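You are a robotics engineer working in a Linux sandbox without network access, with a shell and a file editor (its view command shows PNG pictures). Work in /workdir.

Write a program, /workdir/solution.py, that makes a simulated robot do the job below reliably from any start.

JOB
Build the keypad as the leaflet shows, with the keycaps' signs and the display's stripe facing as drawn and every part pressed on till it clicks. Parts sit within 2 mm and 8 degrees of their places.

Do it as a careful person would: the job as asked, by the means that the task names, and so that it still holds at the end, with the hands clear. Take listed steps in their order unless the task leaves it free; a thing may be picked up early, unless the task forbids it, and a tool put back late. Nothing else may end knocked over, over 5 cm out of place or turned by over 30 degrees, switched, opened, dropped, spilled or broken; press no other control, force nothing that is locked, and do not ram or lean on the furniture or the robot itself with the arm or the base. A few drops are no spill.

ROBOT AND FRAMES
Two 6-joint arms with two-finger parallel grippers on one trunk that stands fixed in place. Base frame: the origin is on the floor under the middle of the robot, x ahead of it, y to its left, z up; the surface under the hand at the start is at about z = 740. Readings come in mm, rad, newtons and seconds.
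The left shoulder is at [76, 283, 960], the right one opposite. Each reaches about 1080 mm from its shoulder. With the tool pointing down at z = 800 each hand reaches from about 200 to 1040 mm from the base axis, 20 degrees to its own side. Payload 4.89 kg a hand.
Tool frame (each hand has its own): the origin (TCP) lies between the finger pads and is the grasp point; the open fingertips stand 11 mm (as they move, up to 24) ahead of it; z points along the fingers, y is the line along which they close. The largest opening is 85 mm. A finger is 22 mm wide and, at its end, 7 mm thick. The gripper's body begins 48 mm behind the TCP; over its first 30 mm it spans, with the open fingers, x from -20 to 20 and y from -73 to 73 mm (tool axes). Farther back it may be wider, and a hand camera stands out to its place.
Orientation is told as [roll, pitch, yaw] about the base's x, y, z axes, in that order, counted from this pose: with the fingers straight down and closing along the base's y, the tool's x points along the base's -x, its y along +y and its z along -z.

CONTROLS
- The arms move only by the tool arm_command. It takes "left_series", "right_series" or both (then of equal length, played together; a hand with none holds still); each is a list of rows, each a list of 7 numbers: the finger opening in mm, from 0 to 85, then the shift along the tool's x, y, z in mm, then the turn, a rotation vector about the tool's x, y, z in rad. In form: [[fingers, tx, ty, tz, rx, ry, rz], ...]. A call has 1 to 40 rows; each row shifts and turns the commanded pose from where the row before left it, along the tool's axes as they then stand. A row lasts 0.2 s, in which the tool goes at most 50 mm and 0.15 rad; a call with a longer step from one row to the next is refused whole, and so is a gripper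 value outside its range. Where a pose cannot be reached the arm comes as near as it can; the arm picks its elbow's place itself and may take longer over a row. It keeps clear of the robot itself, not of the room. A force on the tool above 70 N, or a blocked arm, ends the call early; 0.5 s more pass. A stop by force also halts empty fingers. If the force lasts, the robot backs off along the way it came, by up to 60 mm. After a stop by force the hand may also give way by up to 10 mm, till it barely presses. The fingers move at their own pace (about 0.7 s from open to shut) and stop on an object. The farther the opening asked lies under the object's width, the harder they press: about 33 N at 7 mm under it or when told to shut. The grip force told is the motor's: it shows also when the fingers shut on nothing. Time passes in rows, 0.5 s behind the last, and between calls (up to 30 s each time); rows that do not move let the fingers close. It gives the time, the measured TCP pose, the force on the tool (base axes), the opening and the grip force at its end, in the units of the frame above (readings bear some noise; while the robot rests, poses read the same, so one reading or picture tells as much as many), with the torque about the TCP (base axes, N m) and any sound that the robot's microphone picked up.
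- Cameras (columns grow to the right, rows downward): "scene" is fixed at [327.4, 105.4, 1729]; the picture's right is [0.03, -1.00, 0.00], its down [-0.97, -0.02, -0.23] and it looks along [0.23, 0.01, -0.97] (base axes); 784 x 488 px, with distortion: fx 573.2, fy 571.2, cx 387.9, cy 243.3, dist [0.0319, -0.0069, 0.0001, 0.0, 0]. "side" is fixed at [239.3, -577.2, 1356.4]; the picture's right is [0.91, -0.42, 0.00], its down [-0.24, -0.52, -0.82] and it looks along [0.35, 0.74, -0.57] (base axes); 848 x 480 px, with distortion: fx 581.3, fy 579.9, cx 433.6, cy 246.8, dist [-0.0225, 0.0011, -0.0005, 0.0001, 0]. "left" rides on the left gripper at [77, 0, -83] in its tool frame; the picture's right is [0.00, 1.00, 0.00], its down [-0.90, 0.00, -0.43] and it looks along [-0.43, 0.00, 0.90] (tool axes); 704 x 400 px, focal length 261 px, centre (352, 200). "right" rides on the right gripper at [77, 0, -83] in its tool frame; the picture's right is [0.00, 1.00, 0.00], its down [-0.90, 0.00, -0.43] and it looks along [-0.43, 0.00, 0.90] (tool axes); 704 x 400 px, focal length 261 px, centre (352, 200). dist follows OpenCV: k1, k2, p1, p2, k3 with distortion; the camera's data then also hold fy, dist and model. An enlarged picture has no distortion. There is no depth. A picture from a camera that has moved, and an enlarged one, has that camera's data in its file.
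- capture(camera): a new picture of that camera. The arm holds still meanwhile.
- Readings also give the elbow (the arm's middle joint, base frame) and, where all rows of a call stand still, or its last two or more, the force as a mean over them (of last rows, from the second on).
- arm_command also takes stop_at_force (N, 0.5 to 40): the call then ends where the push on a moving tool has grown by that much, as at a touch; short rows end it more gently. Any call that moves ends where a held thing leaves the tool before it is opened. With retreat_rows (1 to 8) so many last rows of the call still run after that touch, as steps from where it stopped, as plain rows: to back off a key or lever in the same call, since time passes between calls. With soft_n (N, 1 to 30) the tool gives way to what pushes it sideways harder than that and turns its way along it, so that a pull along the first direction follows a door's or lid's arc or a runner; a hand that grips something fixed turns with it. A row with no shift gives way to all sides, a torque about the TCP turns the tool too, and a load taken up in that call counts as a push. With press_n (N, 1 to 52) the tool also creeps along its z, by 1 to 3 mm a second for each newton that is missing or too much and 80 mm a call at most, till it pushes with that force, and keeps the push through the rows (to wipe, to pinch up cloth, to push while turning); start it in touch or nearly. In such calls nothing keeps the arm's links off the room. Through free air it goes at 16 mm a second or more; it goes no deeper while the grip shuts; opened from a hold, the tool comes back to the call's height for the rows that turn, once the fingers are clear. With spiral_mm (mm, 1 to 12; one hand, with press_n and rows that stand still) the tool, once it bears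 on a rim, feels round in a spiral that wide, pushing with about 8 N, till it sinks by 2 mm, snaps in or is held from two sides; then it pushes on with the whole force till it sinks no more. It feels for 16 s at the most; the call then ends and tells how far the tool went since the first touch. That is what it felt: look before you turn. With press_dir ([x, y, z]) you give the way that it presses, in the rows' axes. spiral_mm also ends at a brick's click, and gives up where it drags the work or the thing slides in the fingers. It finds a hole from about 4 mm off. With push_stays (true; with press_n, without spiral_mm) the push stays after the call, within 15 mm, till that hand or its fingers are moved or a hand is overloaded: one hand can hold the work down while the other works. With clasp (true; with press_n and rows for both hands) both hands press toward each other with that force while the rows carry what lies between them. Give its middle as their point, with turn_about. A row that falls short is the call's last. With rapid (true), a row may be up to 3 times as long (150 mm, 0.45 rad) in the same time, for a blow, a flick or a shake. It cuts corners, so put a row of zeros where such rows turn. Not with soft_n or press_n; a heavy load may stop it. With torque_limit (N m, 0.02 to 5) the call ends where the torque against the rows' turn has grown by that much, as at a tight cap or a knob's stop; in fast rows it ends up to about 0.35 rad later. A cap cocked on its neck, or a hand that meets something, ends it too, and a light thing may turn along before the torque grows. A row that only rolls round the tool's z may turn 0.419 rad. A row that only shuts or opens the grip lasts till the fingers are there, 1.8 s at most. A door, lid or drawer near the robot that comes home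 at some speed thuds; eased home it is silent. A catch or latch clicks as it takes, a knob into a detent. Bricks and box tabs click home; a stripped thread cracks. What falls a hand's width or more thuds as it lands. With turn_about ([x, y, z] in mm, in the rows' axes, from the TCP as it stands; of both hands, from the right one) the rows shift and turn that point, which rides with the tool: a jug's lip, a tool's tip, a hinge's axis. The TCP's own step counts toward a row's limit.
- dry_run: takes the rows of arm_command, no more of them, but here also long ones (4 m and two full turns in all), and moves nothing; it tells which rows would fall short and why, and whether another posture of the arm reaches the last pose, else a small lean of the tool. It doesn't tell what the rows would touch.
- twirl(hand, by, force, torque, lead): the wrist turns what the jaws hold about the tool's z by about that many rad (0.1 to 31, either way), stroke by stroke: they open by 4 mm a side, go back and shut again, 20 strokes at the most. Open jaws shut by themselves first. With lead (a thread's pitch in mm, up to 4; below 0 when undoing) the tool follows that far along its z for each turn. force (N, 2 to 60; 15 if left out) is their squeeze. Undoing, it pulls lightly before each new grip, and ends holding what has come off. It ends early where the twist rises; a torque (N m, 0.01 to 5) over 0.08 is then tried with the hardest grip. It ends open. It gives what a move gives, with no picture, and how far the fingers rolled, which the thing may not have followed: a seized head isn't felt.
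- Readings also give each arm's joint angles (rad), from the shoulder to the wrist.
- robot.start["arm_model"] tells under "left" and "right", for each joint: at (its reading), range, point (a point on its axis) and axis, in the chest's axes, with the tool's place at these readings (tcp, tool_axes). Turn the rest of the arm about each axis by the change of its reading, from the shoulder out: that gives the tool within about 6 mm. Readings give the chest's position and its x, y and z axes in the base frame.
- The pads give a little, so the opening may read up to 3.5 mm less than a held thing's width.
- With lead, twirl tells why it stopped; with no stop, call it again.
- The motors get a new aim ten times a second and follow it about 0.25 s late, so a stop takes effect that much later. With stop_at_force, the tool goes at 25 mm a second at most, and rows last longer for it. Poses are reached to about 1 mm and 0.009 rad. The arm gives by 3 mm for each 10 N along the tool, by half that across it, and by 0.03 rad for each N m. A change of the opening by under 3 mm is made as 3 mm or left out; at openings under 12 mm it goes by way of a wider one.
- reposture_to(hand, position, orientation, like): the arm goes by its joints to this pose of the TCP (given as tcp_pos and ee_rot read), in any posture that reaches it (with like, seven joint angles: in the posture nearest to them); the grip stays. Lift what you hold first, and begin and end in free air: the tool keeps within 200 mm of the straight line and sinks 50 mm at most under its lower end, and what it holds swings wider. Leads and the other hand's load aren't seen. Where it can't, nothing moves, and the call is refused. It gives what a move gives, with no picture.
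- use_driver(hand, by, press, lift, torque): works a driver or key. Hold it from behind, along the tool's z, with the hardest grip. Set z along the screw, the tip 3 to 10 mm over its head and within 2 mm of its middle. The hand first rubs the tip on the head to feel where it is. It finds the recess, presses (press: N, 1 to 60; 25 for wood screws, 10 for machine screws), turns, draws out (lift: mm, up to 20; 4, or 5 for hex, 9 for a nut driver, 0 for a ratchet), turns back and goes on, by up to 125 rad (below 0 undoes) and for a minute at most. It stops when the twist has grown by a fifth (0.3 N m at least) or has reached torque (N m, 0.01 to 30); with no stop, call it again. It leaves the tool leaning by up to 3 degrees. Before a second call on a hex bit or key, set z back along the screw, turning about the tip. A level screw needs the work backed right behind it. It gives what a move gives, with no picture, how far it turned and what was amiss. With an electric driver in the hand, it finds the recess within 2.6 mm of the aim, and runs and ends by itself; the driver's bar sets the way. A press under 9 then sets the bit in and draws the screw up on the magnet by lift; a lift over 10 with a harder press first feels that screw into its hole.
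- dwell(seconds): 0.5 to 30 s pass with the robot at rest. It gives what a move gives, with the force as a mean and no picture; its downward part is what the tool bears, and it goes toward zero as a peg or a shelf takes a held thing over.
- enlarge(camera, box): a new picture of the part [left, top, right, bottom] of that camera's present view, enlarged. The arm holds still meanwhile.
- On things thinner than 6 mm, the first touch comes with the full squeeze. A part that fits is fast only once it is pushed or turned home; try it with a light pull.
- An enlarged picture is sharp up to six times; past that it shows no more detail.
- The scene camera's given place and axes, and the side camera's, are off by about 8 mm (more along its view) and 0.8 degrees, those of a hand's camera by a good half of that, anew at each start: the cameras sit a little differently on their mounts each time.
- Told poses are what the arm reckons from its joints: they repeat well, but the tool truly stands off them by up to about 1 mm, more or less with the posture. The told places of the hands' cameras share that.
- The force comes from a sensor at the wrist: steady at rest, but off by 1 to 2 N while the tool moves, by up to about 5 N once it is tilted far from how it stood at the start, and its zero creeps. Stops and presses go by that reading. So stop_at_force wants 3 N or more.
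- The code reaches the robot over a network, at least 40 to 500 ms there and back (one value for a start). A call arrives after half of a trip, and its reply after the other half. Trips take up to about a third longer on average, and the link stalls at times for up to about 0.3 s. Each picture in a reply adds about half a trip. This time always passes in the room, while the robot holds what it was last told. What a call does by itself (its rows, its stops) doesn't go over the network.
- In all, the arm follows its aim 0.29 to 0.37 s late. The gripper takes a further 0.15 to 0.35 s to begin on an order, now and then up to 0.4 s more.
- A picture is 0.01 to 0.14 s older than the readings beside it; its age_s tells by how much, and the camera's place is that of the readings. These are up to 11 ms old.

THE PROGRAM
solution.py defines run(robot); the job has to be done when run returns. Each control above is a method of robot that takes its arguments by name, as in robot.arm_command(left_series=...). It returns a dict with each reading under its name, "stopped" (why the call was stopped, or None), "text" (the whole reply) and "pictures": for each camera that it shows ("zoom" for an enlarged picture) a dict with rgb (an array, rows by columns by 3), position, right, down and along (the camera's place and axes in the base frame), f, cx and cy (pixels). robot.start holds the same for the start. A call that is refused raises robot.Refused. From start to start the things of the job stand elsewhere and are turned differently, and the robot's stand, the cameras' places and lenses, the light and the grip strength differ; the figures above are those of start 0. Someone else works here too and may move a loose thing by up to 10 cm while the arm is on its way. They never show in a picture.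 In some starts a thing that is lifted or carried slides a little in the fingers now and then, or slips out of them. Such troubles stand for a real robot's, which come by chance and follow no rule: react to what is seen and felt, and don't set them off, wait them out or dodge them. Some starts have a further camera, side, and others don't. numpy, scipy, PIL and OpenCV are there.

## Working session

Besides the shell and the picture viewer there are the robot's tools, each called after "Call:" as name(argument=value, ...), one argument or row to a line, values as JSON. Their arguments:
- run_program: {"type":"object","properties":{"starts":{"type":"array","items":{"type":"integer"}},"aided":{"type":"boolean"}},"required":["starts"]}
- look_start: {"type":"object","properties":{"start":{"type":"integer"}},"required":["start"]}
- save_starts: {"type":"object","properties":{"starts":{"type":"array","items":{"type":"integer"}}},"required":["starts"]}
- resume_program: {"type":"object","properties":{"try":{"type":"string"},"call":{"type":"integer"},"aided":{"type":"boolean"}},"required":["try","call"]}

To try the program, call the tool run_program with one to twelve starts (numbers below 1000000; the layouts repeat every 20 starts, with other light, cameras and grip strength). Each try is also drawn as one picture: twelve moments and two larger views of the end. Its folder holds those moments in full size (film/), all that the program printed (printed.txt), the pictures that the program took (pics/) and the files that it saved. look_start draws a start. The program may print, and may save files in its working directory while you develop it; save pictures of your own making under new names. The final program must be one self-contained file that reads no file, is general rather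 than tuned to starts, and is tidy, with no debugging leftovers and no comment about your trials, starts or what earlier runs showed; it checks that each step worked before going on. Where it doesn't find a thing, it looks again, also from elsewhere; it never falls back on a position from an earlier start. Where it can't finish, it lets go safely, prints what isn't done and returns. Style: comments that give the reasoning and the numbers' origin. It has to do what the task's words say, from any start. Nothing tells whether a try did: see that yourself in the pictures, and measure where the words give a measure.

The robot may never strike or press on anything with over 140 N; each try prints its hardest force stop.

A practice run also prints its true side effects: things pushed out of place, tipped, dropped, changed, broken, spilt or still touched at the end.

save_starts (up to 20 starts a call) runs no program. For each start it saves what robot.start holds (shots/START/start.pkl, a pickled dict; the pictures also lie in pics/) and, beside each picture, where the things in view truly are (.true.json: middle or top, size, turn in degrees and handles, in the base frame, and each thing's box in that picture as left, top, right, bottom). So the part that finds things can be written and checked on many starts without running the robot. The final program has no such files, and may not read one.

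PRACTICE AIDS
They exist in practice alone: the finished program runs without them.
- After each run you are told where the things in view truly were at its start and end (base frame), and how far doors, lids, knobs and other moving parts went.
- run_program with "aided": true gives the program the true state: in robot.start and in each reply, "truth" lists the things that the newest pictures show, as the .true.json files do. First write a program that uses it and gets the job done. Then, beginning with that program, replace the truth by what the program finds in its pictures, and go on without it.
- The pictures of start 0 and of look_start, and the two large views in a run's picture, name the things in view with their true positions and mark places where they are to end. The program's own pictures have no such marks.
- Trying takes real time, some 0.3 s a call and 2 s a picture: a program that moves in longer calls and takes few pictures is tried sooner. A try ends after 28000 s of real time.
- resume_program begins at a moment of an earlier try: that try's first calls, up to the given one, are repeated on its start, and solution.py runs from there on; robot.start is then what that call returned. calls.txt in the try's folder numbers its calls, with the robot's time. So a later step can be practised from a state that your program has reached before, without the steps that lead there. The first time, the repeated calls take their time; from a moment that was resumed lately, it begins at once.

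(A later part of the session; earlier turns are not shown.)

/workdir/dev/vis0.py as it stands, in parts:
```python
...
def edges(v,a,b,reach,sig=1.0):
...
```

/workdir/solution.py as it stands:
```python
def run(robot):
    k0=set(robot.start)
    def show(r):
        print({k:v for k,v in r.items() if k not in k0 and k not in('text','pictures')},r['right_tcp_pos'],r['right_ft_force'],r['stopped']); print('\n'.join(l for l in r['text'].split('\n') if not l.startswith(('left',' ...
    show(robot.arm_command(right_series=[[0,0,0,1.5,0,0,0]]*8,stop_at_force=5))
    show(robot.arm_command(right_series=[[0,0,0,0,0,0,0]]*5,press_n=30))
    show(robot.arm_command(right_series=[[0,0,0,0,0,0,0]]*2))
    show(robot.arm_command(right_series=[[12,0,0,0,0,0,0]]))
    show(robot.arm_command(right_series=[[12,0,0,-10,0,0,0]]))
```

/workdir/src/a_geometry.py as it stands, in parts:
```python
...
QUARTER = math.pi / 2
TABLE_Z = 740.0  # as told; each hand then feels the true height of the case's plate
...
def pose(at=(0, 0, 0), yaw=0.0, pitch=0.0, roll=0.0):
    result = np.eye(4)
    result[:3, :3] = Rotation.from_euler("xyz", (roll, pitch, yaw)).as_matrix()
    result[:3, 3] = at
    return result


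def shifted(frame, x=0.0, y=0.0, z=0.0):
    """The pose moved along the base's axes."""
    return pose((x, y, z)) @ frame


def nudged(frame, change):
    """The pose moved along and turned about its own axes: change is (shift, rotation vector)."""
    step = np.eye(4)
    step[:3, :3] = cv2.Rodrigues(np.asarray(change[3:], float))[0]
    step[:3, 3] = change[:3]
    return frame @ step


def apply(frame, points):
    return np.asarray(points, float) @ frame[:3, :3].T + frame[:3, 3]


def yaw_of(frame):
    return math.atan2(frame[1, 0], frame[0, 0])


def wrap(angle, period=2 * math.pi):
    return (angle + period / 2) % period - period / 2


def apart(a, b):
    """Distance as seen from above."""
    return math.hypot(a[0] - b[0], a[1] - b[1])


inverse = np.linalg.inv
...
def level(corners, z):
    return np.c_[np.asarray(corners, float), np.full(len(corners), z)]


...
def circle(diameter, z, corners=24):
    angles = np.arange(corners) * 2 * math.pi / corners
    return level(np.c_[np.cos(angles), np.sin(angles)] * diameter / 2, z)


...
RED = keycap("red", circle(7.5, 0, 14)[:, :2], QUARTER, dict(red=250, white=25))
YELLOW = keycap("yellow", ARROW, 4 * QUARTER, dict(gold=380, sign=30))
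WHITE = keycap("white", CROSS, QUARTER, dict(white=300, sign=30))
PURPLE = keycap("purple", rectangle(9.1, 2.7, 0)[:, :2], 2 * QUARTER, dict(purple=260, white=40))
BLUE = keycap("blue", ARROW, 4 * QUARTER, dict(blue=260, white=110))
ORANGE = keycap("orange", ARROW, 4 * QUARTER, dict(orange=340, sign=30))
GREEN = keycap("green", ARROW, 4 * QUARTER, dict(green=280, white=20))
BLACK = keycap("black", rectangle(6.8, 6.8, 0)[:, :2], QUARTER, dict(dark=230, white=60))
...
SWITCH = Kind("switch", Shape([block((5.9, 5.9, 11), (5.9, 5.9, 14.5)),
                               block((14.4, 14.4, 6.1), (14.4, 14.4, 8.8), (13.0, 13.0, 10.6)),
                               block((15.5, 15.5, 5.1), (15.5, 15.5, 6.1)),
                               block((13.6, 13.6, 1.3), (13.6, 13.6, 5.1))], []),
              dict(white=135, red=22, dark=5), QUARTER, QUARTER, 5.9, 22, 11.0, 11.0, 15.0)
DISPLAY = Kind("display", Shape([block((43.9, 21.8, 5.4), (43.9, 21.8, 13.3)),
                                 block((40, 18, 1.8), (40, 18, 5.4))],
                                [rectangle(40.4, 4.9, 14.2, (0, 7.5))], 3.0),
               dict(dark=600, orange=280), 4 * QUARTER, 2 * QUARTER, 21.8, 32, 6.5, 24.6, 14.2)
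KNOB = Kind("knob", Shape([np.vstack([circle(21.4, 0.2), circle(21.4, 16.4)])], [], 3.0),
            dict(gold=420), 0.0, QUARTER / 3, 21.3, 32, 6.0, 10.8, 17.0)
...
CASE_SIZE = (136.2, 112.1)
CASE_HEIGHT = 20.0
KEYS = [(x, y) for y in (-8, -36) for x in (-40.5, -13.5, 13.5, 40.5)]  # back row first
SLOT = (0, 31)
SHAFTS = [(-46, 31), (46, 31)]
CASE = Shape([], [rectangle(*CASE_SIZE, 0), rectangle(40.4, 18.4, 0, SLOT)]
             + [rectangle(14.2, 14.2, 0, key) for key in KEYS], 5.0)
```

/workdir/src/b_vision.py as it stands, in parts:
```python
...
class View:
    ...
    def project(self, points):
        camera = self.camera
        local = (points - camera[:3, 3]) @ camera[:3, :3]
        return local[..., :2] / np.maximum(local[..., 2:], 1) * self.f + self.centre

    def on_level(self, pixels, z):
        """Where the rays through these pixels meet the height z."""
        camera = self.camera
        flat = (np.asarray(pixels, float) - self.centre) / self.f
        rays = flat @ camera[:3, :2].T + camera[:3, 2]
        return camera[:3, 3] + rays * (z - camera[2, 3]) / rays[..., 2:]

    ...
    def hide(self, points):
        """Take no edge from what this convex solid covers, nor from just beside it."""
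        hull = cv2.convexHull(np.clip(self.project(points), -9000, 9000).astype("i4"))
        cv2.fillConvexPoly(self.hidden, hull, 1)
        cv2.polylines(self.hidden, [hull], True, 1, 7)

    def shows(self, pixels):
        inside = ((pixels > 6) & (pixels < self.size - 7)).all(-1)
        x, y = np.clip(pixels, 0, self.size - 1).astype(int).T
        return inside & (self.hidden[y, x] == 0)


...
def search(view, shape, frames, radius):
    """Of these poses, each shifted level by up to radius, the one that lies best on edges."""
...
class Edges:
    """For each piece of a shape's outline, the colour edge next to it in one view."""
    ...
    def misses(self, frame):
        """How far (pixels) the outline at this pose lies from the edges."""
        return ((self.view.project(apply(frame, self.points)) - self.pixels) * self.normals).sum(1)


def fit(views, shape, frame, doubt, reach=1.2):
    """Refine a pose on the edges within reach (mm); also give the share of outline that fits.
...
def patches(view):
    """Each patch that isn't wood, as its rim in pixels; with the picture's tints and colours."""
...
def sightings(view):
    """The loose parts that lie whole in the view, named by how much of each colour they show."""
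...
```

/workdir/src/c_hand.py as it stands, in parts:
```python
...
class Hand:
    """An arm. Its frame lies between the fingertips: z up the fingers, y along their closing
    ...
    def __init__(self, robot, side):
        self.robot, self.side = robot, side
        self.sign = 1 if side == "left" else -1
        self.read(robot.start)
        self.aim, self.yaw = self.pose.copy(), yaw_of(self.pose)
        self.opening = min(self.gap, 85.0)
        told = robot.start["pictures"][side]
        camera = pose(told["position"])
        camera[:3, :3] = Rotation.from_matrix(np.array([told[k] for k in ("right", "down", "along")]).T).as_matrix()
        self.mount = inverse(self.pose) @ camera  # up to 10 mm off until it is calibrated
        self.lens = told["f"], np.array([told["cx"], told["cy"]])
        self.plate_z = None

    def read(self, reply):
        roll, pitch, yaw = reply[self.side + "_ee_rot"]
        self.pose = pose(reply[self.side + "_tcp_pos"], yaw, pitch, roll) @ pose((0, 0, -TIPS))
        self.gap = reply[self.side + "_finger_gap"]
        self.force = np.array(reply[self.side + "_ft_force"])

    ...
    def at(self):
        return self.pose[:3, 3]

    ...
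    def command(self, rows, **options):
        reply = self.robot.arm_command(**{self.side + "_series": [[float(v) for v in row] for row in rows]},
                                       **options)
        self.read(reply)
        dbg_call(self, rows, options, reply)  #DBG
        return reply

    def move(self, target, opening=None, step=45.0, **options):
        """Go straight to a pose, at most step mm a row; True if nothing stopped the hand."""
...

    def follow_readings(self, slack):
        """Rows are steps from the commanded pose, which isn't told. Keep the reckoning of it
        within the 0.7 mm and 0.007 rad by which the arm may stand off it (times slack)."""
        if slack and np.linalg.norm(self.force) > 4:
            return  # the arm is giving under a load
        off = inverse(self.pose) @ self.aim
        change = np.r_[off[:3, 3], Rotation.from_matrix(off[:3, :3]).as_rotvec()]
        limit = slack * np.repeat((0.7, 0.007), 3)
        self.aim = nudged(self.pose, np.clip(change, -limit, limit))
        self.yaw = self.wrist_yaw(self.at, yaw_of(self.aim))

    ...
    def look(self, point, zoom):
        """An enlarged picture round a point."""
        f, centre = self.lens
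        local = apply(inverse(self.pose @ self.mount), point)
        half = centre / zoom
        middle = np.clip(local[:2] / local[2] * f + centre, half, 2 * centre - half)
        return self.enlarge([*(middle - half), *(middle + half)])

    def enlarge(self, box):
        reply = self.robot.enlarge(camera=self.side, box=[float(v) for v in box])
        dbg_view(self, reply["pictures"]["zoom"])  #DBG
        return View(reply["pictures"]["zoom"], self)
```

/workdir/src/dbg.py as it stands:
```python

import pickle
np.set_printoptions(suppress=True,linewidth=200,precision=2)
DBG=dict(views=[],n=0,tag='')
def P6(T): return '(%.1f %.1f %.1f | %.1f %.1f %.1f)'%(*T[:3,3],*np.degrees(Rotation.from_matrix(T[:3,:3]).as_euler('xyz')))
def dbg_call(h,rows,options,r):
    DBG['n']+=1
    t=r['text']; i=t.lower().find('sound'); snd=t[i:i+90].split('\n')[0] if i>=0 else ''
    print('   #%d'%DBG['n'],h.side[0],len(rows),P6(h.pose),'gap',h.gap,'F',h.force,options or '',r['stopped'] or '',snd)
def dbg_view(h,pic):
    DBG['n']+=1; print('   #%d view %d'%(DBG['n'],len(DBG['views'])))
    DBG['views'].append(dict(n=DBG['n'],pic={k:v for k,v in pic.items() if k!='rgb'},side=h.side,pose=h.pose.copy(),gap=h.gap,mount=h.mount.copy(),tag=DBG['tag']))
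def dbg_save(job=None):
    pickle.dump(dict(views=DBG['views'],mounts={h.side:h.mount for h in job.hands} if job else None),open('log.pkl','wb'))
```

```bash
cd /workdir; python3 - <<'E'
s=open('src/dbg.py').read()
s=s.replace("t=r['text']; i=t.lower().find('sound'); snd=t[i:i+90].split('\\n')[0] if i>=0 else ''","snd='HEARD '+str(r['heard']) if r.get('heard') else ''").replace("r['stopped'] or ''","(r['stopped'] or '')[:95]")
open('src/dbg.py','w').write(s)
s=open('src/c_hand.py').read()
s=s.replace('''        self.read(reply)
        dbg_call''','''        self.read(reply)
        self.clicked |= "snap" in str(reply.get("heard")) or "click" in str(reply.get("heard"))
        dbg_call''').replace("        self.plate_z = None\n","        self.plate_z = TABLE_Z + CASE_HEIGHT\n        self.clicked = False\n")
s=s.replace('''    def follow_readings''','''    def settle(self, target, **options):
        """Move, then aim off by what is left: the arm only stops on a grid of about 1 mm."""
        free = self.move(target, **options)
        for _ in range(2):
            miss = target[:3, 3] - self.at
            if not free or abs(miss).max() < 0.6:
                break
            free = self.move(shifted(self.aim, *(0.8 * miss * (abs(miss) >= 0.6))))
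        return free

    def follow_readings''')
open('src/c_hand.py','w').write(s)
E
cat > src/d_job.py <<'E'


# ---------------------------------------------------------------- the job

@dataclass
class Step:
    kind: Kind
    seat: np.ndarray  # the part's pose in the case's frame, once it is home
    entry: float  # it meets its hole, stem or shaft this far above the seat
    label: str


def plan():
    """The leaflet's steps 2 to 7, in their order. The heights were felt on the case."""
    steps = [Step(SWITCH, pose((*key, -5.0)), 5.0, f"switch {n + 1}") for n, key in enumerate(KEYS)]
    steps.append(Step(DISPLAY, pose((*SLOT, -5.3)), 5.3, "display"))  # stripe toward the back edge
    caps = ((RED, 0), (YELLOW, 1), (WHITE, 0), (PURPLE, 0), (BLUE, 2), (ORANGE, -1), (GREEN, 0), (BLACK, 0))
    steps += [Step(kind, pose((*key, 6.0), turns * QUARTER), 4.0, kind.name)
              for key, (kind, turns) in zip(KEYS, caps)]
    return steps + [Step(KNOB, pose((*shaft, 1.5)), 11.5, side + " knob")
                    for shaft, side in zip(SHAFTS, ("left", "right"))]


class Trouble(Exception):
    """A step can't be finished."""


TRAVEL_Z = TABLE_Z + 58  # fingertips; a held part then clears the finished keypad (39) by 8 mm
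LEVEL_DOUBT = (5, 5, 0, 0, 0, 0.2)  # for fit: a thing that stands on a known level


def body(kind, frame):
    return apply(frame, np.vstack(kind.shape.solids))


def turns(kind, step=0.1):
    """The yaws at which a part looks different."""
    return np.arange(0, kind.period or step, step)


class Job:
    def __init__(self, robot):
        self.hands = Hand(robot, "left"), Hand(robot, "right")
        self.active = None
        self.case = None
        self.loose = []
        self.leaflet = np.zeros((0, 2))
        self.done = []

    # ------------------------------------------------------------ getting about

    def rise(self, hand):
        if hand.at[2] < TRAVEL_Z - 2:
            hand.move(shifted(hand.aim, z=TRAVEL_Z - hand.at[2]))

    def park(self, hand):
        self.rise(hand)
        hand.move(pose((430, 400 * hand.sign, TABLE_Z + 260)))

    def use(self, hand):
        """One hand works at a time; the other waits high up on its own side."""
        if self.active is not hand:
            self.park(self.hands[hand is self.hands[0]])
            self.active = hand
        self.rise(hand)
        return hand

    def hand_for(self, at):
        """The hand of that side, but no change of hands for a part near the middle."""
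        if self.active and at[1] * self.active.sign > -60:
            return self.active
        return self.hands[int(at[1] < 0)]

    # ------------------------------------------------------------ looking round

    def survey(self):
        """From 316 mm up, two pictures a hand cover the table as far as the arms reach."""
        if self.active:
            self.park(self.active)
        self.active, views = None, []
        for x in (680, 420):
            for hand in self.hands:
                hand.move(pose((x, 230 * hand.sign, TABLE_Z + 316)), opening=85)
                views.append(hand.enlarge([132, 0, 572, 250]))  # the part above the fingers
        return views

    def note(self, view):
        """Bring the list of loose parts up to date with a view."""
        seen = [s for s in sightings(view) if self.case_clearance(s.at) > 0]

        def stale(old):
            ring = level(circle(70, 0, 12)[:, :2] + old.at, TABLE_Z + 7)
            return view.shows(view.project(ring)).all() or any(apart(old.at, s.at) < 20 for s in seen)

        self.loose = [old for old in self.loose if not stale(old)] + seen

    def case_clearance(self, at):
        local = apply(inverse(self.case), (*at[:2], 0))[:2]
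        beyond = abs(local) - np.array(CASE_SIZE) / 2
        return np.linalg.norm(np.maximum(beyond, 0)) + min(beyond.max(), 0)

    def large_things(self, views):
        """Note the leaflet's outline, and return where the case lies roughly."""
        best, best_area = None, 2500
        for view in views:
            rims, tint, masks = patches(view)
            grey = np.hypot(tint[..., 0] + 0.2, tint[..., 1] + 0.35) < 0.2
            for rim in rims:
                flat = view.on_level(rim, TABLE_Z + CASE_HEIGHT / 2)[:, :2].astype("f4")
                middle, sides, _ = cv2.minAreaRect(flat)
                inside = cv2.fillPoly(np.zeros_like(view.hidden), [rim], 1) > 0
                area = cv2.contourArea(flat) * grey[inside].mean()
                if abs(middle[1]) > 450 or middle[0] < 280:
                    continue  # the floor beyond the table
                if max(sides) > 200:
                    self.leaflet = np.vstack([self.leaflet, view.on_level(rim[::5], TABLE_Z)[:, :2]])
                elif area > best_area:
                    best, best_area = np.array(middle), area
        print("leaflet", self.leaflet.min(0) if len(self.leaflet) else None, "case", best, best_area)  #DBG
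        return best

    def hide_mounted(self, view, case):
        for step in self.done:
            view.hide(body(step.kind, case @ step.seat))

    # ------------------------------------------------------------ calibrating a hand's camera

    def calibrate(self, hand, near):
        """Find the camera's true place on the hand from four views of the case and one touch."""
        self.use(hand)
        sights, frame = [], None
        for yaw, offset, zoom in ((0, (35, 0, 130), 1.7), (-1.1, (25, 25, 75), 1.5),
                                  (0, (0, -30, 50), 1.5), (1.1, (25, 0, 75), 1.5)):
            top = np.r_[near, TABLE_Z + CASE_HEIGHT]
            hand.move(pose(top, yaw) @ pose(offset), opening=85)
            view = hand.look(top, zoom)
            if frame is None:
                frame = search(view, CASE, [pose(top, a) for a in np.radians(np.arange(0, 360, 4))], 45)
            frame = search(view, CASE, [nudged(frame, (0, 0, z, 0, 0, a)) for z in range(-12, 13, 4)
                                        for a in np.linspace(-0.04, 0.04, 5)], 20)
            frame, share = fit([view], CASE, frame, (5, 5, 10, 0.03, 0.03, 0.1), 2.5)
            print("cal view", P6(frame), round(share, 2))  #DBG
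            sights.append(Edges(view, CASE, frame, 2.0))
            near = frame[:2, 3]
        start, case = hand.mount, pose((*near, TABLE_Z + CASE_HEIGHT), yaw_of(frame))

        def errors(values):
            hand.mount = nudged(start, values[:6])
            trial = nudged(case, (*values[6:8], 0, 0, 0, values[8]))
            return np.concatenate([edges.misses(trial) for edges in sights])

        values = least_squares(errors, np.zeros(9), x_scale="jac").x
        values = least_squares(errors, values, x_scale="jac", loss="cauchy", f_scale=0.3).x
        print("cal", values, np.median(abs(errors(values))))  #DBG
        self.case = nudged(case, (*values[6:8], 0, 0, 0, values[8]))
        spot = apply(self.case, (0, 10.5, 0))
        yaw = wrap(yaw_of(self.case), math.pi)
        hand.move(pose(spot + (0, 0, 30), yaw), opening=0)
        hand.move(pose(spot - (0, 0, -12), yaw))
        hand.move(pose(spot - (0, 0, 12), yaw), step=1.5, stop_at_force=4)
        hand.plate_z = hand.at[2]
        hand.mount = shifted(hand.mount, z=hand.plate_z - self.case[2, 3])
        self.case[2, 3] = hand.plate_z
        self.rise(hand)
        print("case", P6(self.case), "mount", P6(hand.mount))  #DBG

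    # ------------------------------------------------------------ taking a part

    def camera_clearance(self, at, yaw):
        """Room between the leaflet and the camera, which stands out 100 mm from the fingers,
        90 mm up, where the leaning leaflet is 35 mm behind its foot."""
        camera = np.asarray(at[:2]) - 100 * np.array([math.cos(yaw), math.sin(yaw)])
        beside = self.leaflet[abs(self.leaflet[:, 1] - camera[1]) < 60]
        return beside[:, 0].min() + 35 - camera[0] if len(beside) else math.inf

    def awkwardness(self, hand, at, yaw):
        twist = hand.twist(at, yaw)
        return 0.3 * twist + 100 * (twist > 2.9) + 2 * max(0, 15 - self.camera_clearance(at, yaw))

    def finger_clearance(self, sighting, grasp):
        """Room between the open fingers and the case or the other loose parts."""
        half = sighting.kind.opening / 2
        rim = apply(grasp, [(x, side * (half + out), 0) for x in (-11, 0, 11) for out in (0, 13) for side in (-1, 1)])
        gaps = [apart(point, other.at) - other.kind.radius for point in rim for other in self.loose
                if apart(other.at, sighting.at) > 8]
        return min(gaps + [self.case_clearance(point) for point in rim])

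    def placings(self, hand, step, held):
        """The cheapest of the hand's poses that put the held part on its seat, with its cost."""
        period = step.kind.period or QUARTER
        options = []
        for turn in np.arange(0, 2 * math.pi - 0.01, period):
            seat = step.seat @ pose(yaw=turn)
            target = self.case @ seat @ inverse(held)
            across = abs(math.sin(yaw_of(target) - yaw_of(self.case)))  # rows are the wider apart
            options.append((self.awkwardness(hand, target[:3, 3], yaw_of(target)) + 0.4 * across, seat))
        return min(options, key=lambda option: option[0])

    def choose_grasp(self, hand, step, sighting, frame):
        def cost(grasp):
            held = inverse(grasp) @ frame
            return (self.awkwardness(hand, grasp[:3, 3], yaw_of(grasp)) + self.placings(hand, step, held)[0]
                    + 0.5 * max(0, 5 - self.finger_clearance(sighting, grasp)))

        kind = step.kind
        return min((frame @ pose((0, 0, kind.tip_z), turn) for turn in np.arange(0, 2 * math.pi - 0.01, kind.grip_turn)),
                   key=cost)

    def take(self, hand, step, sighting):
        """Measure the part close up and grip it. Gives its pose in the hand, or None."""
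        kind = step.kind
        foot = np.r_[sighting.at, hand.plate_z - CASE_HEIGHT]
        hand.move(pose((*sighting.at, TRAVEL_Z + 10)), opening=kind.opening)
        wide = hand.look(foot, 2.2)
        self.note(wide)
        here = [s for s in self.loose if s.kind is kind and apart(s.at, foot) < 25]
        print("wide", [(s.kind.name, s.at) for s in sightings(wide)])  #DBG
        if not here:
            return None
        sighting = min(here, key=lambda s: apart(s.at, foot))
        foot[:2] = sighting.at
        frame = search(wide, kind.shape, [pose(foot, a) for a in turns(kind)], 6)
        spin = 0.1 if kind.period else 0
        frame, share = fit([wide], kind.shape, frame, (3, 3, 0, 0, 0, spin))
        print("first", P6(frame), round(share, 2))  #DBG
        if share < 0.6:
            return None
        grasp = self.choose_grasp(hand, step, sighting, frame)
        print("clear", round(self.finger_clearance(sighting, grasp), 1))  #DBG
        hand.move(shifted(grasp, z=TRAVEL_Z - grasp[2, 3]))
        hand.move(shifted(grasp, z=foot[2] + 32 - grasp[2, 3]))
        close = hand.look(foot + (0, 0, 7), 3.5 if kind is DISPLAY else 5)
        better, share = fit([wide, close], kind.shape, frame, (2, 2, 0.7, 0, 0, spin))
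        print("second", P6(better), round(share, 2), round(fit([close], kind.shape, better, (1, 1, 0, 0, 0, 0))[1], 2))  #DBG
        if fit([close], kind.shape, better, (1, 1, 0, 0, 0, 0))[1] < 0.6:
            return None
        grasp = better @ inverse(frame) @ grasp
        if not hand.settle(grasp, step=5, stop_at_force=8):
            return None
        hand.grip(0)
        held = inverse(hand.pose) @ better
        held[1, 3] = 0
        if abs(hand.gap - kind.width) > 2:
            hand.grip(kind.opening)
            return None
        self.loose.remove(sighting)
        hand.look(hand.at, 4)  #DBG
        self.rise(hand)
        hand.look(hand.at, 4)  #DBG
        return held

    def fetch(self, step):
        for attempt in range(8):
            known = [s for s in self.loose if s.kind is step.kind]
            if not known:
                for view in self.survey():
                    self.note(view)
                continue
            sighting = min(known, key=lambda s: (self.hand_for(s.at) is not self.active, apart(s.at, self.case[:2, 3])))
            hand = self.use(self.hand_for(sighting.at))
            held = self.take(hand, step, sighting)
            if held is not None:
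                return hand, held
            print("EVENT take failed")  #DBG
            self.rise(hand)
            hand.move(pose((sighting.at[0], sighting.at[1], TABLE_Z + 230)), opening=85)
            self.note(hand.enlarge([132, 0, 572, 250]))
        raise Trouble("it wasn't found, or couldn't be gripped")

    # ------------------------------------------------------------ mounting a part

    def in_hand(self, hand, kind, held):
        view = hand.look(hand.at, 3.5 if kind is DISPLAY else 5)
        grip = pose(held[:3, 3])
        frame, share = fit([view], kind.shape, hand.pose @ held, (1.5, 1.5, 0.3 if kind is SWITCH else 0.7, 0, 0, 0))
        print("held", P6(held), P6(inverse(hand.pose) @ frame), round(share, 2))  #DBG
        return inverse(hand.pose) @ frame, share

    def mount(self, step):
        hand, held = self.fetch(step)
        kind = step.kind
        seat = self.placings(hand, step, held)[1]

        def target(height):
            frame = self.case @ seat @ inverse(held)
            upright = pose(frame[:3, 3], yaw_of(frame))
            return shifted(upright, *(apply(self.case, seat[:3, 3] + (0, 0, height)) - apply(upright, held[:3, 3])))

        above = target(0)
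        hand.move(shifted(above, z=TRAVEL_Z - above[2, 3]))
        if abs(hand.gap - kind.width) > 2:
            hand.look(hand.at, 1.2)  #DBG
            raise Trouble("lost it")
        hand.move(target(step.entry + 6), step=6, stop_at_force=8)
        new, share = self.in_hand(hand, kind, held)
        if share < 0.6 or np.linalg.norm(new[:3, 3] - held[:3, 3]) > 1.8:
            print("EVENT held changed")  #DBG
        if share >= 0.6:
            held = new
        view = hand.look(self.case[:3, 3], 1.4)
        view.hide(body(kind, hand.pose @ held))
        self.hide_mounted(view, self.case)
        case, share = fit([view], CASE, self.case, (3, 3, 0.5, 0, 0, 0.05), 2)
        print("case", P6(self.case), P6(case), round(share, 2))  #DBG
        if share < 0.6:
            raise Trouble("case")
        self.case = case
        hand.settle(target(step.entry + 2))
        hand.clicked = False
        hand.move(shifted(hand.aim, z=-step.entry - 8), step=1.5, stop_at_force=7)
        height = (inverse(self.case @ seat) @ hand.pose @ held)[2, 3]
        print("touch", P6(inverse(self.case @ seat) @ hand.pose @ held))  #DBG
        if height > 2.8:
            print("EVENT on rim")  #DBG
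            hand.command([[0, 0, 0, 0, 0, 0, 0]] * 3, press_n=10, spiral_mm=2.5)
            hand.follow_readings(0)
        hand.move(shifted(hand.aim, z=-18), step=1.5, stop_at_force=27)
        print("pressed", P6(inverse(self.case @ seat) @ hand.pose @ held), hand.clicked)  #DBG
        if not hand.clicked:
            print("EVENT no click")  #DBG
        hand.grip(14 if kind is SWITCH else kind.width + 3.6)
        hand.move(shifted(hand.aim, z=25))
        view = hand.look(apply(self.case @ seat, (0, 0, 7)), 3.5 if kind is DISPLAY else 5)
        frame, share = fit([view], kind.shape, self.case @ seat, (1, 1, 1, 0, 0, 0.05 if kind.period else 0))
        print("after", P6(inverse(self.case @ seat) @ frame), round(share, 2))  #DBG
        self.done.append(step)

    def build(self, steps):
        views = self.survey()
        near = self.large_things(views)
        for hand in self.hands:
            self.calibrate(hand, near)
            near = self.case[:2, 3]
        for view in views:
            self.note(view)
        print(sorted((s.kind.name, s.at.round().tolist()) for s in self.loose))  #DBG
        for step in steps:
            print("=====", step.label); DBG["tag"] = step.label  #DBG
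            self.mount(step)


def run(robot):
    job, steps = Job(robot), plan()
    try:
        job.build(steps)
    except Trouble as trouble:
        print("Not finished:", trouble)
    finally:
        dbg_save(job)  #DBG
    for hand in job.hands:
        job.park(hand)
    print("\n" * 1500)  #DBG
E
cat > mk.sh <<'E'
#!/bin/bash
cd /workdir
if [ "$1" = final ]; then cat src/a_geometry.py src/b_vision.py src/c_hand.py src/d_job.py | grep -v '#DBG' > solution.py
else cat src/a_geometry.py src/dbg.py src/b_vision.py src/c_hand.py src/d_job.py $1 > solution.py; fi
python3 -c "import solution"
E
chmod +x mk.sh; sed -i 's|print("\\n" \* 1500)  #DBG|print("end" + " " * 4000 + ".")  #DBG|' src/d_job.py; ./mk.sh
```

```text
(no output)
```

Call:
run_program(
  starts=[0,1,2,3],
)

```text
start 0: the program ran to its end; ended at 131 s after 107 calls; force stops 0; side effects: none; picture: runs/010_start0/film.png
truly, at the start (base frame, mm): keypad case middle [516.0, -12.0, 756.0], turned 179.0 degrees; key switch middle [546.0, 353.0, 748.0], turned 155.0 degrees; key switch middle [575.0, 97.0, 748.0], turned -66.0 degrees; key switch middle [509.0, 254.0, 748.0], turned 119.0 degrees; key switch middle [733.0, 48.0, 748.0], turned -95.0 degrees; key switch middle [645.0, 86.0, 748.0], turned 75.0 degrees; key switch middle [479.0, 77.0, 748.0], turned -161.0 degrees; key switch middle [719.0, -49.0, 748.0], turned 6.0 degrees; key switch middle [525.0, 181.0, 748.0], turned 65.0 degrees; red keycap middle [722.0, -108.0, 745.0], turned -48.0 degrees; yellow keycap middle [769.0, -149.0, 745.0], turned 36.0 degrees; white keycap middle [719.0, 199.0, 745.0], turned -30.0 degrees; purple keycap middle [690.0, 91.0, 745.0], turned -5.0 degrees; blue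 keycap middle [672.0, -116.0, 745.0], turned -5.0 degrees; orange keycap middle [603.0, -141.0, 745.0], turned 50.0 degrees; green keycap middle [566.0, -211.0, 745.0], turned -14.0 degrees
truly, at the end (base frame, mm): keypad case middle [443.0, -20.0, 756.0], turned 177.0 degrees; key switch middle [546.0, 353.0, 748.0], turned 155.0 degrees; key switch middle [575.0, 97.0, 748.0], turned -66.0 degrees; key switch middle [509.0, 254.0, 748.0], turned 119.0 degrees; key switch middle [733.0, 48.0, 748.0], turned -95.0 degrees; key switch middle [645.0, 86.0, 748.0], turned 75.0 degrees; key switch middle [479.0, 77.0, 748.0], turned -161.0 degrees; key switch middle [720.0, -45.0, 748.0], turned 6.0 degrees; key switch middle [525.0, 181.0, 748.0], turned 65.0 degrees; red keycap middle [722.0, -108.0, 745.0], turned -48.0 degrees; yellow keycap middle [769.0, -149.0, 745.0], turned 36.0 degrees; white keycap middle [719.0, 199.0, 745.0], turned -30.0 degrees; purple keycap middle [690.0, 91.0, 745.0], turned -5.0 degrees; blue keycap middle [672.0, -116.0, 745.0], turned -5.0 degrees; orange keycap middle [603.0, -141.0, 745.0], turned 50.0 degrees; green keycap middle [566.0, -211.0, 745.0], turned -14.0 degrees
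                                                                                                                                                                                                                                                                                                                                                                                                                                                                                                                                                                                                                                                                                                                                                                                                                                                                                                                                                                                                                                                                                                                                                                                                                                                                                                                                                                                                                                                                                                                                                                                                                                                                                                                                                                                                                                                                                                                                                                                                                                                                                                                                                                                                                                                                                                                                                                                                                                                                                                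                                                                                                  .

start 1: the program ran to its end; ended at 87 s after 67 calls; force stops 3, the hardest at 85 N; side effects: none; picture: runs/010_start1/film.png
truly, at the start (base frame, mm): keypad case middle [543.0, 113.0, 756.0], turned -88.0 degrees; key switch middle [596.0, 391.0, 748.0], turned -116.0 degrees; key switch middle [436.0, 10.0, 748.0], turned -151.0 degrees; key switch middle [451.0, 248.0, 748.0], turned 124.0 degrees; key switch middle [634.0, 5.0, 748.0], turned 78.0 degrees; key switch middle [393.0, 185.0, 748.0], turned -141.0 degrees; key switch middle [594.0, 219.0, 748.0], turned 56.0 degrees; key switch middle [544.0, -60.0, 748.0], turned 162.0 degrees; key switch middle [649.0, -77.0, 748.0], turned 20.0 degrees; red keycap middle [661.0, -129.0, 745.0], turned -121.0 degrees; yellow keycap middle [740.0, -116.0, 745.0], turned -31.0 degrees; white keycap middle [676.0, 282.0, 745.0], turned -15.0 degrees; purple keycap middle [687.0, 98.0, 745.0], turned 126.0 degrees; blue keycap middle [375.0, -65.0, 745.0], turned 125.0 degrees; orange keycap middle [336.0, 56.0, 745.0], turned 133.0 degrees; green keycap middle [569.0, 2.0, 745.0], turned 176.0 degrees
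truly, at the end (base frame, mm): keypad case middle [543.0, 113.0, 756.0], turned -88.0 degrees; key switch middle [596.0, 391.0, 748.0], turned -116.0 degrees; key switch middle [436.0, 10.0, 748.0], turned -151.0 degrees; key switch middle [451.0, 248.0, 748.0], turned 124.0 degrees; key switch middle [634.0, 5.0, 748.0], turned 78.0 degrees; key switch middle [393.0, 185.0, 748.0], turned -141.0 degrees; key switch middle [594.0, 219.0, 748.0], turned 56.0 degrees; key switch middle [544.0, -60.0, 748.0], turned 162.0 degrees; key switch middle [649.0, -77.0, 748.0], turned 20.0 degrees; red keycap middle [661.0, -129.0, 745.0], turned -121.0 degrees; yellow keycap middle [740.0, -116.0, 745.0], turned -31.0 degrees; white keycap middle [676.0, 282.0, 745.0], turned -15.0 degrees; purple keycap middle [687.0, 98.0, 745.0], turned 126.0 degrees; blue keycap middle [375.0, -65.0, 745.0], turned 125.0 degrees; orange keycap middle [336.0, 56.0, 745.0], turned 133.0 degrees; green keycap middle [569.0, 2.0, 745.0], turned 176.0 degrees
                                                                                                                                                                                                                                                                                                                                                                                                                                                                                                                                                                                                                                                                                                                                                                                                                                                                                                                                                                                                                                                                                                                                                                                                                                                                                                                                                                                                  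                                                                                                                                                                                                                                                                                                                                                                                                                                                                                                                                                                                                                                                                                                                                                                                                                                                                                                                                                                                                                                                                                                                                                                                                .

start 2: the program crashed; ended at 62 s after 41 calls; force stops 0; side effects: kp switch1 is still touched; picture: runs/010_start2/film.png
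truly, at the start (base frame, mm): keypad case middle [539.0, 189.0, 756.0], turned -74.0 degrees; key switch middle [724.0, 5.0, 748.0], turned -13.0 degrees; key switch middle [599.0, 41.0, 748.0], turned -10.0 degrees; key switch middle [748.0, 138.0, 748.0], turned 118.0 degrees; key switch middle [524.0, -68.0, 748.0], turned -50.0 degrees; key switch middle [783.0, -147.0, 748.0], turned -72.0 degrees; key switch middle [645.0, -163.0, 748.0], turned 86.0 degrees; key switch middle [761.0, 47.0, 748.0], turned 128.0 degrees; key switch middle [720.0, 190.0, 748.0], turned 167.0 degrees; red keycap middle [653.0, -129.0, 745.0], turned -82.0 degrees; yellow keycap middle [654.0, -321.0, 745.0], turned 104.0 degrees; white keycap middle [637.0, -269.0, 745.0], turned -93.0 degrees; purple keycap middle [680.0, -82.0, 745.0], turned -69.0 degrees; blue keycap middle [563.0, -45.0, 745.0], turned 31.0 degrees; orange keycap middle [852.0, -185.0, 745.0], turned 170.0 degrees; green keycap middle [787.0, -60.0, 745.0], turned -104.0 degrees
truly, at the end (base frame, mm): keypad case middle [539.0, 189.0, 756.0], turned -74.0 degrees; key switch middle [724.0, 5.0, 748.0], turned -13.0 degrees; key switch middle [599.0, 40.0, 748.0], turned -10.0 degrees; key switch middle [748.0, 138.0, 748.0], turned 118.0 degrees; key switch middle [524.0, -68.0, 748.0], turned -50.0 degrees; key switch middle [783.0, -147.0, 748.0], turned -72.0 degrees; key switch middle [645.0, -163.0, 748.0], turned 86.0 degrees; key switch middle [761.0, 47.0, 748.0], turned 128.0 degrees; key switch middle [720.0, 190.0, 748.0], turned 167.0 degrees; red keycap middle [653.0, -129.0, 745.0], turned -82.0 degrees; yellow keycap middle [654.0, -321.0, 745.0], turned 104.0 degrees; white keycap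 middle [637.0, -269.0, 745.0], turned -93.0 degrees; purple keycap middle [680.0, -82.0, 745.0], turned -69.0 degrees; blue keycap middle [563.0, -45.0, 745.0], turned 31.0 degrees; orange keycap middle [852.0, -185.0, 745.0], turned 170.0 degrees; green keycap middle [787.0, -60.0, 745.0], turned -104.0 degrees
4 0.5]   
   #32 r 1 (548.2 193.0 771.0 | -0.2 0.0 -74.4) gap 0.0 F [0.  0.5 0. ]   
   #33 r 16 (548.4 193.3 759.6 | -0.2 0.0 -74.4) gap 0.0 F [-0.1 -0.2  0.8] {'stop_at_force': 4} stopped in row 11 (right hand): the force on the tool changed by as much as was asked; the comm 
   #34 r 1 (548.5 193.1 798.1 | -0.1 0.0 -74.4) gap 0.0 F [ 0.1  0.5 -0.2]   
case (539.0 189.7 759.6 | 0.0 0.0 -74.5) mount (-78.8 2.6 101.2 | 154.2 -0.5 89.7)
[('black keycap', [714.0, -136.0]), ('blue keycap', [566.0, -43.0]), ('display', [675.0, 78.0]), ('green keycap', [789.0, -59.0]), ('knob', [611.0, -193.0]), ('knob', [625.0, -43.0]), ('orange keycap', [854.0, -184.0]), ('purple keycap', [682.0, -81.0]), ('red keycap', [655.0, -128.0]), ('switch', [527.0, -67.0]), ('switch', [603.0, 43.0]), ('switch', [647.0, -162.0]), ('switch', [720.0, 190.0]), ('switch', [727.0, 7.0]), ('switch', [747.0, 139.0]), ('switch', [763.0, 50.0]), ('switch', [785.0, -145.0]), ('white keycap', [638.0, -268.0]), ('yellow keycap', [656.0, -319.0])]
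===== switch 1
   #35 r 10 (603.0 42.6 808.1 | 0.0 -0.2 0.0) gap 22.0 F [ 0.1  1.1 -0.1]   
   #36 view 12
wide [('knob', array([623.57, -47.78])), ('switch', array([599.02,  42.74]))]
first (599.5 41.7 739.6 | 0.0 0.0 80.2) 1.0
clear 37.3
   #37 r 2 (599.3 41.6 798.2 | 0.0 -0.2 -10.0) gap 22.0 F [0.2 0.5 0.1]   
   #38 r 1 (599.1 41.4 772.0 | 0.0 -0.1 -9.9) gap 22.0 F [-0.5  0.2  0.2]   
   #39 view 13
second (599.2 41.3 740.0 | 0.0 0.0 80.3) 0.8 0.92
   #40 r 5 (598.7 41.0 750.7 | 0.0 -0.2 -9.9) gap 22.0 F [0.2 0.3 0.2] {'stop_at_force': 8}  
   #41 r 1 (598.7 41.0 750.9 | 0.0 -0.2 -9.9) gap 6.1 F [0.2 0.3 0.8]   
Traceback (most recent call last):
  File "solution.py", line 866, in run
    job.build(steps)
    ~~~~~~~~~^^^^^^^
  File "solution.py", line 860, in build
    self.mount(step)
    ~~~~~~~~~~^^^^^^
  File "solution.py", line 801, in mount
    hand, held = self.fetch(step)
                 ~~~~~~~~~~^^^^^^
  File "solution.py", line 782, in fetch
    held = self.take(hand, step, sighting)
  File "solution.py", line 767, in take
    self.loose.remove(sighting)
    ~~~~~~~~~~~~~~~~~^^^^^^^^^^
  File "<string>", line 13, in __eq__
ValueError: The truth value of an array with more than one element is ambiguous. Use a.any() or a.all()

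start 3: the program crashed; ended at 58 s after 42 calls; force stops 0; side effects: kp switch5 is still touched; picture: runs/010_start3/film.png
truly, at the start (base frame, mm): keypad case middle [596.0, -99.0, 756.0], turned 70.0 degrees; key switch middle [679.0, 121.0, 748.0], turned 179.0 degrees; key switch middle [635.0, 132.0, 748.0], turned 111.0 degrees; key switch middle [749.0, 76.0, 748.0], turned 83.0 degrees; key switch middle [661.0, 169.0, 748.0], turned 88.0 degrees; key switch middle [674.0, 244.0, 748.0], turned -39.0 degrees; key switch middle [525.0, 23.0, 748.0], turned -94.0 degrees; key switch middle [482.0, 46.0, 748.0], turned -99.0 degrees; key switch middle [545.0, 193.0, 748.0], turned -85.0 degrees; red keycap middle [723.0, -123.0, 745.0], turned 168.0 degrees; yellow keycap middle [453.0, -142.0, 745.0], turned -95.0 degrees; white keycap middle [601.0, -332.0, 745.0], turned -33.0 degrees; purple keycap middle [783.0, -190.0, 745.0], turned -93.0 degrees; blue keycap middle [512.0, 112.0, 745.0], turned 129.0 degrees; orange keycap middle [523.0, -261.0, 745.0], turned 3.0 degrees; green keycap middle [393.0, -97.0, 745.0], turned -141.0 degrees
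truly, at the end (base frame, mm): keypad case middle [596.0, -99.0, 756.0], turned 70.0 degrees; key switch middle [679.0, 121.0, 748.0], turned 179.0 degrees; key switch middle [635.0, 132.0, 748.0], turned 111.0 degrees; key switch middle [749.0, 76.0, 748.0], turned 83.0 degrees; key switch middle [661.0, 169.0, 748.0], turned 88.0 degrees; key switch middle [674.0, 244.0, 748.0], turned -39.0 degrees; key switch middle [526.0, 24.0, 748.0], turned -96.0 degrees; key switch middle [482.0, 46.0, 748.0], turned -99.0 degrees; key switch middle [545.0, 193.0, 748.0], turned -85.0 degrees; red keycap middle [723.0, -123.0, 745.0], turned 168.0 degrees; yellow keycap middle [453.0, -142.0, 745.0], turned -95.0 degrees; white keycap middle [601.0, -332.0, 745.0], turned -33.0 degrees; purple keycap middle [783.0, -190.0, 745.0], turned -93.0 degrees; blue keycap middle [512.0, 112.0, 745.0], turned 129.0 degrees; orange keycap middle [523.0, -261.0, 745.0], turned 3.0 degrees; green keycap middle [393.0, -97.0, 745.0], turned -141.0 degrees
.1 0.2 69.7) gap 0.0 F [ 0.  -0.2  0.9] {'stop_at_force': 4} stopped in row 11 (right hand): the force on the tool changed by as much as was asked; the comm 
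   #34 r 1 (586.1 -96.3 797.7 | 0.0 0.1 69.7) gap 0.0 F [0.2 0.  0. ]   
case (596.3 -100.1 759.2 | 0.0 0.0 69.8) mount (-75.9 -1.0 99.0 | 155.0 0.5 90.1)
[('black keycap', [676.0, 64.0]), ('blue keycap', [512.0, 111.0]), ('display', [506.0, 246.0]), ('green keycap', [393.0, -98.0]), ('knob', [659.0, -269.0]), ('knob', [769.0, -265.0]), ('orange keycap', [523.0, -261.0]), ('purple keycap', [782.0, -191.0]), ('red keycap', [722.0, -124.0]), ('switch', [483.0, 46.0]), ('switch', [526.0, 23.0]), ('switch', [544.0, 192.0]), ('switch', [633.0, 131.0]), ('switch', [660.0, 168.0]), ('switch', [673.0, 243.0]), ('switch', [677.0, 120.0]), ('switch', [749.0, 74.0]), ('white keycap', [600.0, -332.0]), ('yellow keycap', [453.0, -143.0])]
===== switch 1
   #35 r 9 (526.3 23.0 808.4 | -0.1 -0.3 -0.1) gap 22.0 F [ 0.  -0.5  0. ]   
   #36 view 12
wide [('switch', array([525.16,  22.32])), ('blue keycap', array([512.11, 109.75])), ('switch', array([482.63,  45.19]))]
first (525.9 22.2 739.2 | 0.0 0.0 85.7) 0.91
clear 23.1
   #37 r 1 (525.6 21.7 798.3 | -0.1 -0.2 -4.3) gap 22.0 F [-0.2  0.2  0.5]   
   #38 r 1 (525.8 22.6 771.6 | 0.1 -0.2 -4.4) gap 22.0 F [0.2 0.5 0.3]   
   #39 view 13
second (526.0 22.2 738.5 | 0.0 0.0 85.4) 0.87 0.85
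   #40 r 5 (526.1 22.1 750.4 | 0.2 -0.1 -4.4) gap 22.0 F [-0.2  0.   0.1] {'stop_at_force': 8}  
   #41 r 1 (526.1 22.3 749.2 | 0.2 -0.1 -4.4) gap 22.0 F [-0.2  0.4  0.3]   
   #42 r 1 (526.6 23.0 752.0 | 0.3 -0.2 -4.4) gap 5.9 F [0.2 1.1 5.3]   
Traceback (most recent call last):
  File "solution.py", line 866, in run
    job.build(steps)
    ~~~~~~~~~^^^^^^^
  File "solution.py", line 860, in build
    self.mount(step)
    ~~~~~~~~~~^^^^^^
  File "solution.py", line 801, in mount
    hand, held = self.fetch(step)
                 ~~~~~~~~~~^^^^^^
  File "solution.py", line 782, in fetch
    held = self.take(hand, step, sighting)
  File "solution.py", line 767, in take
    self.loose.remove(sighting)
    ~~~~~~~~~~~~~~~~~^^^^^^^^^^
  File "<string>", line 13, in __eq__
ValueError: The truth value of an array with more than one element is ambiguous. Use a.any() or a.all()
```

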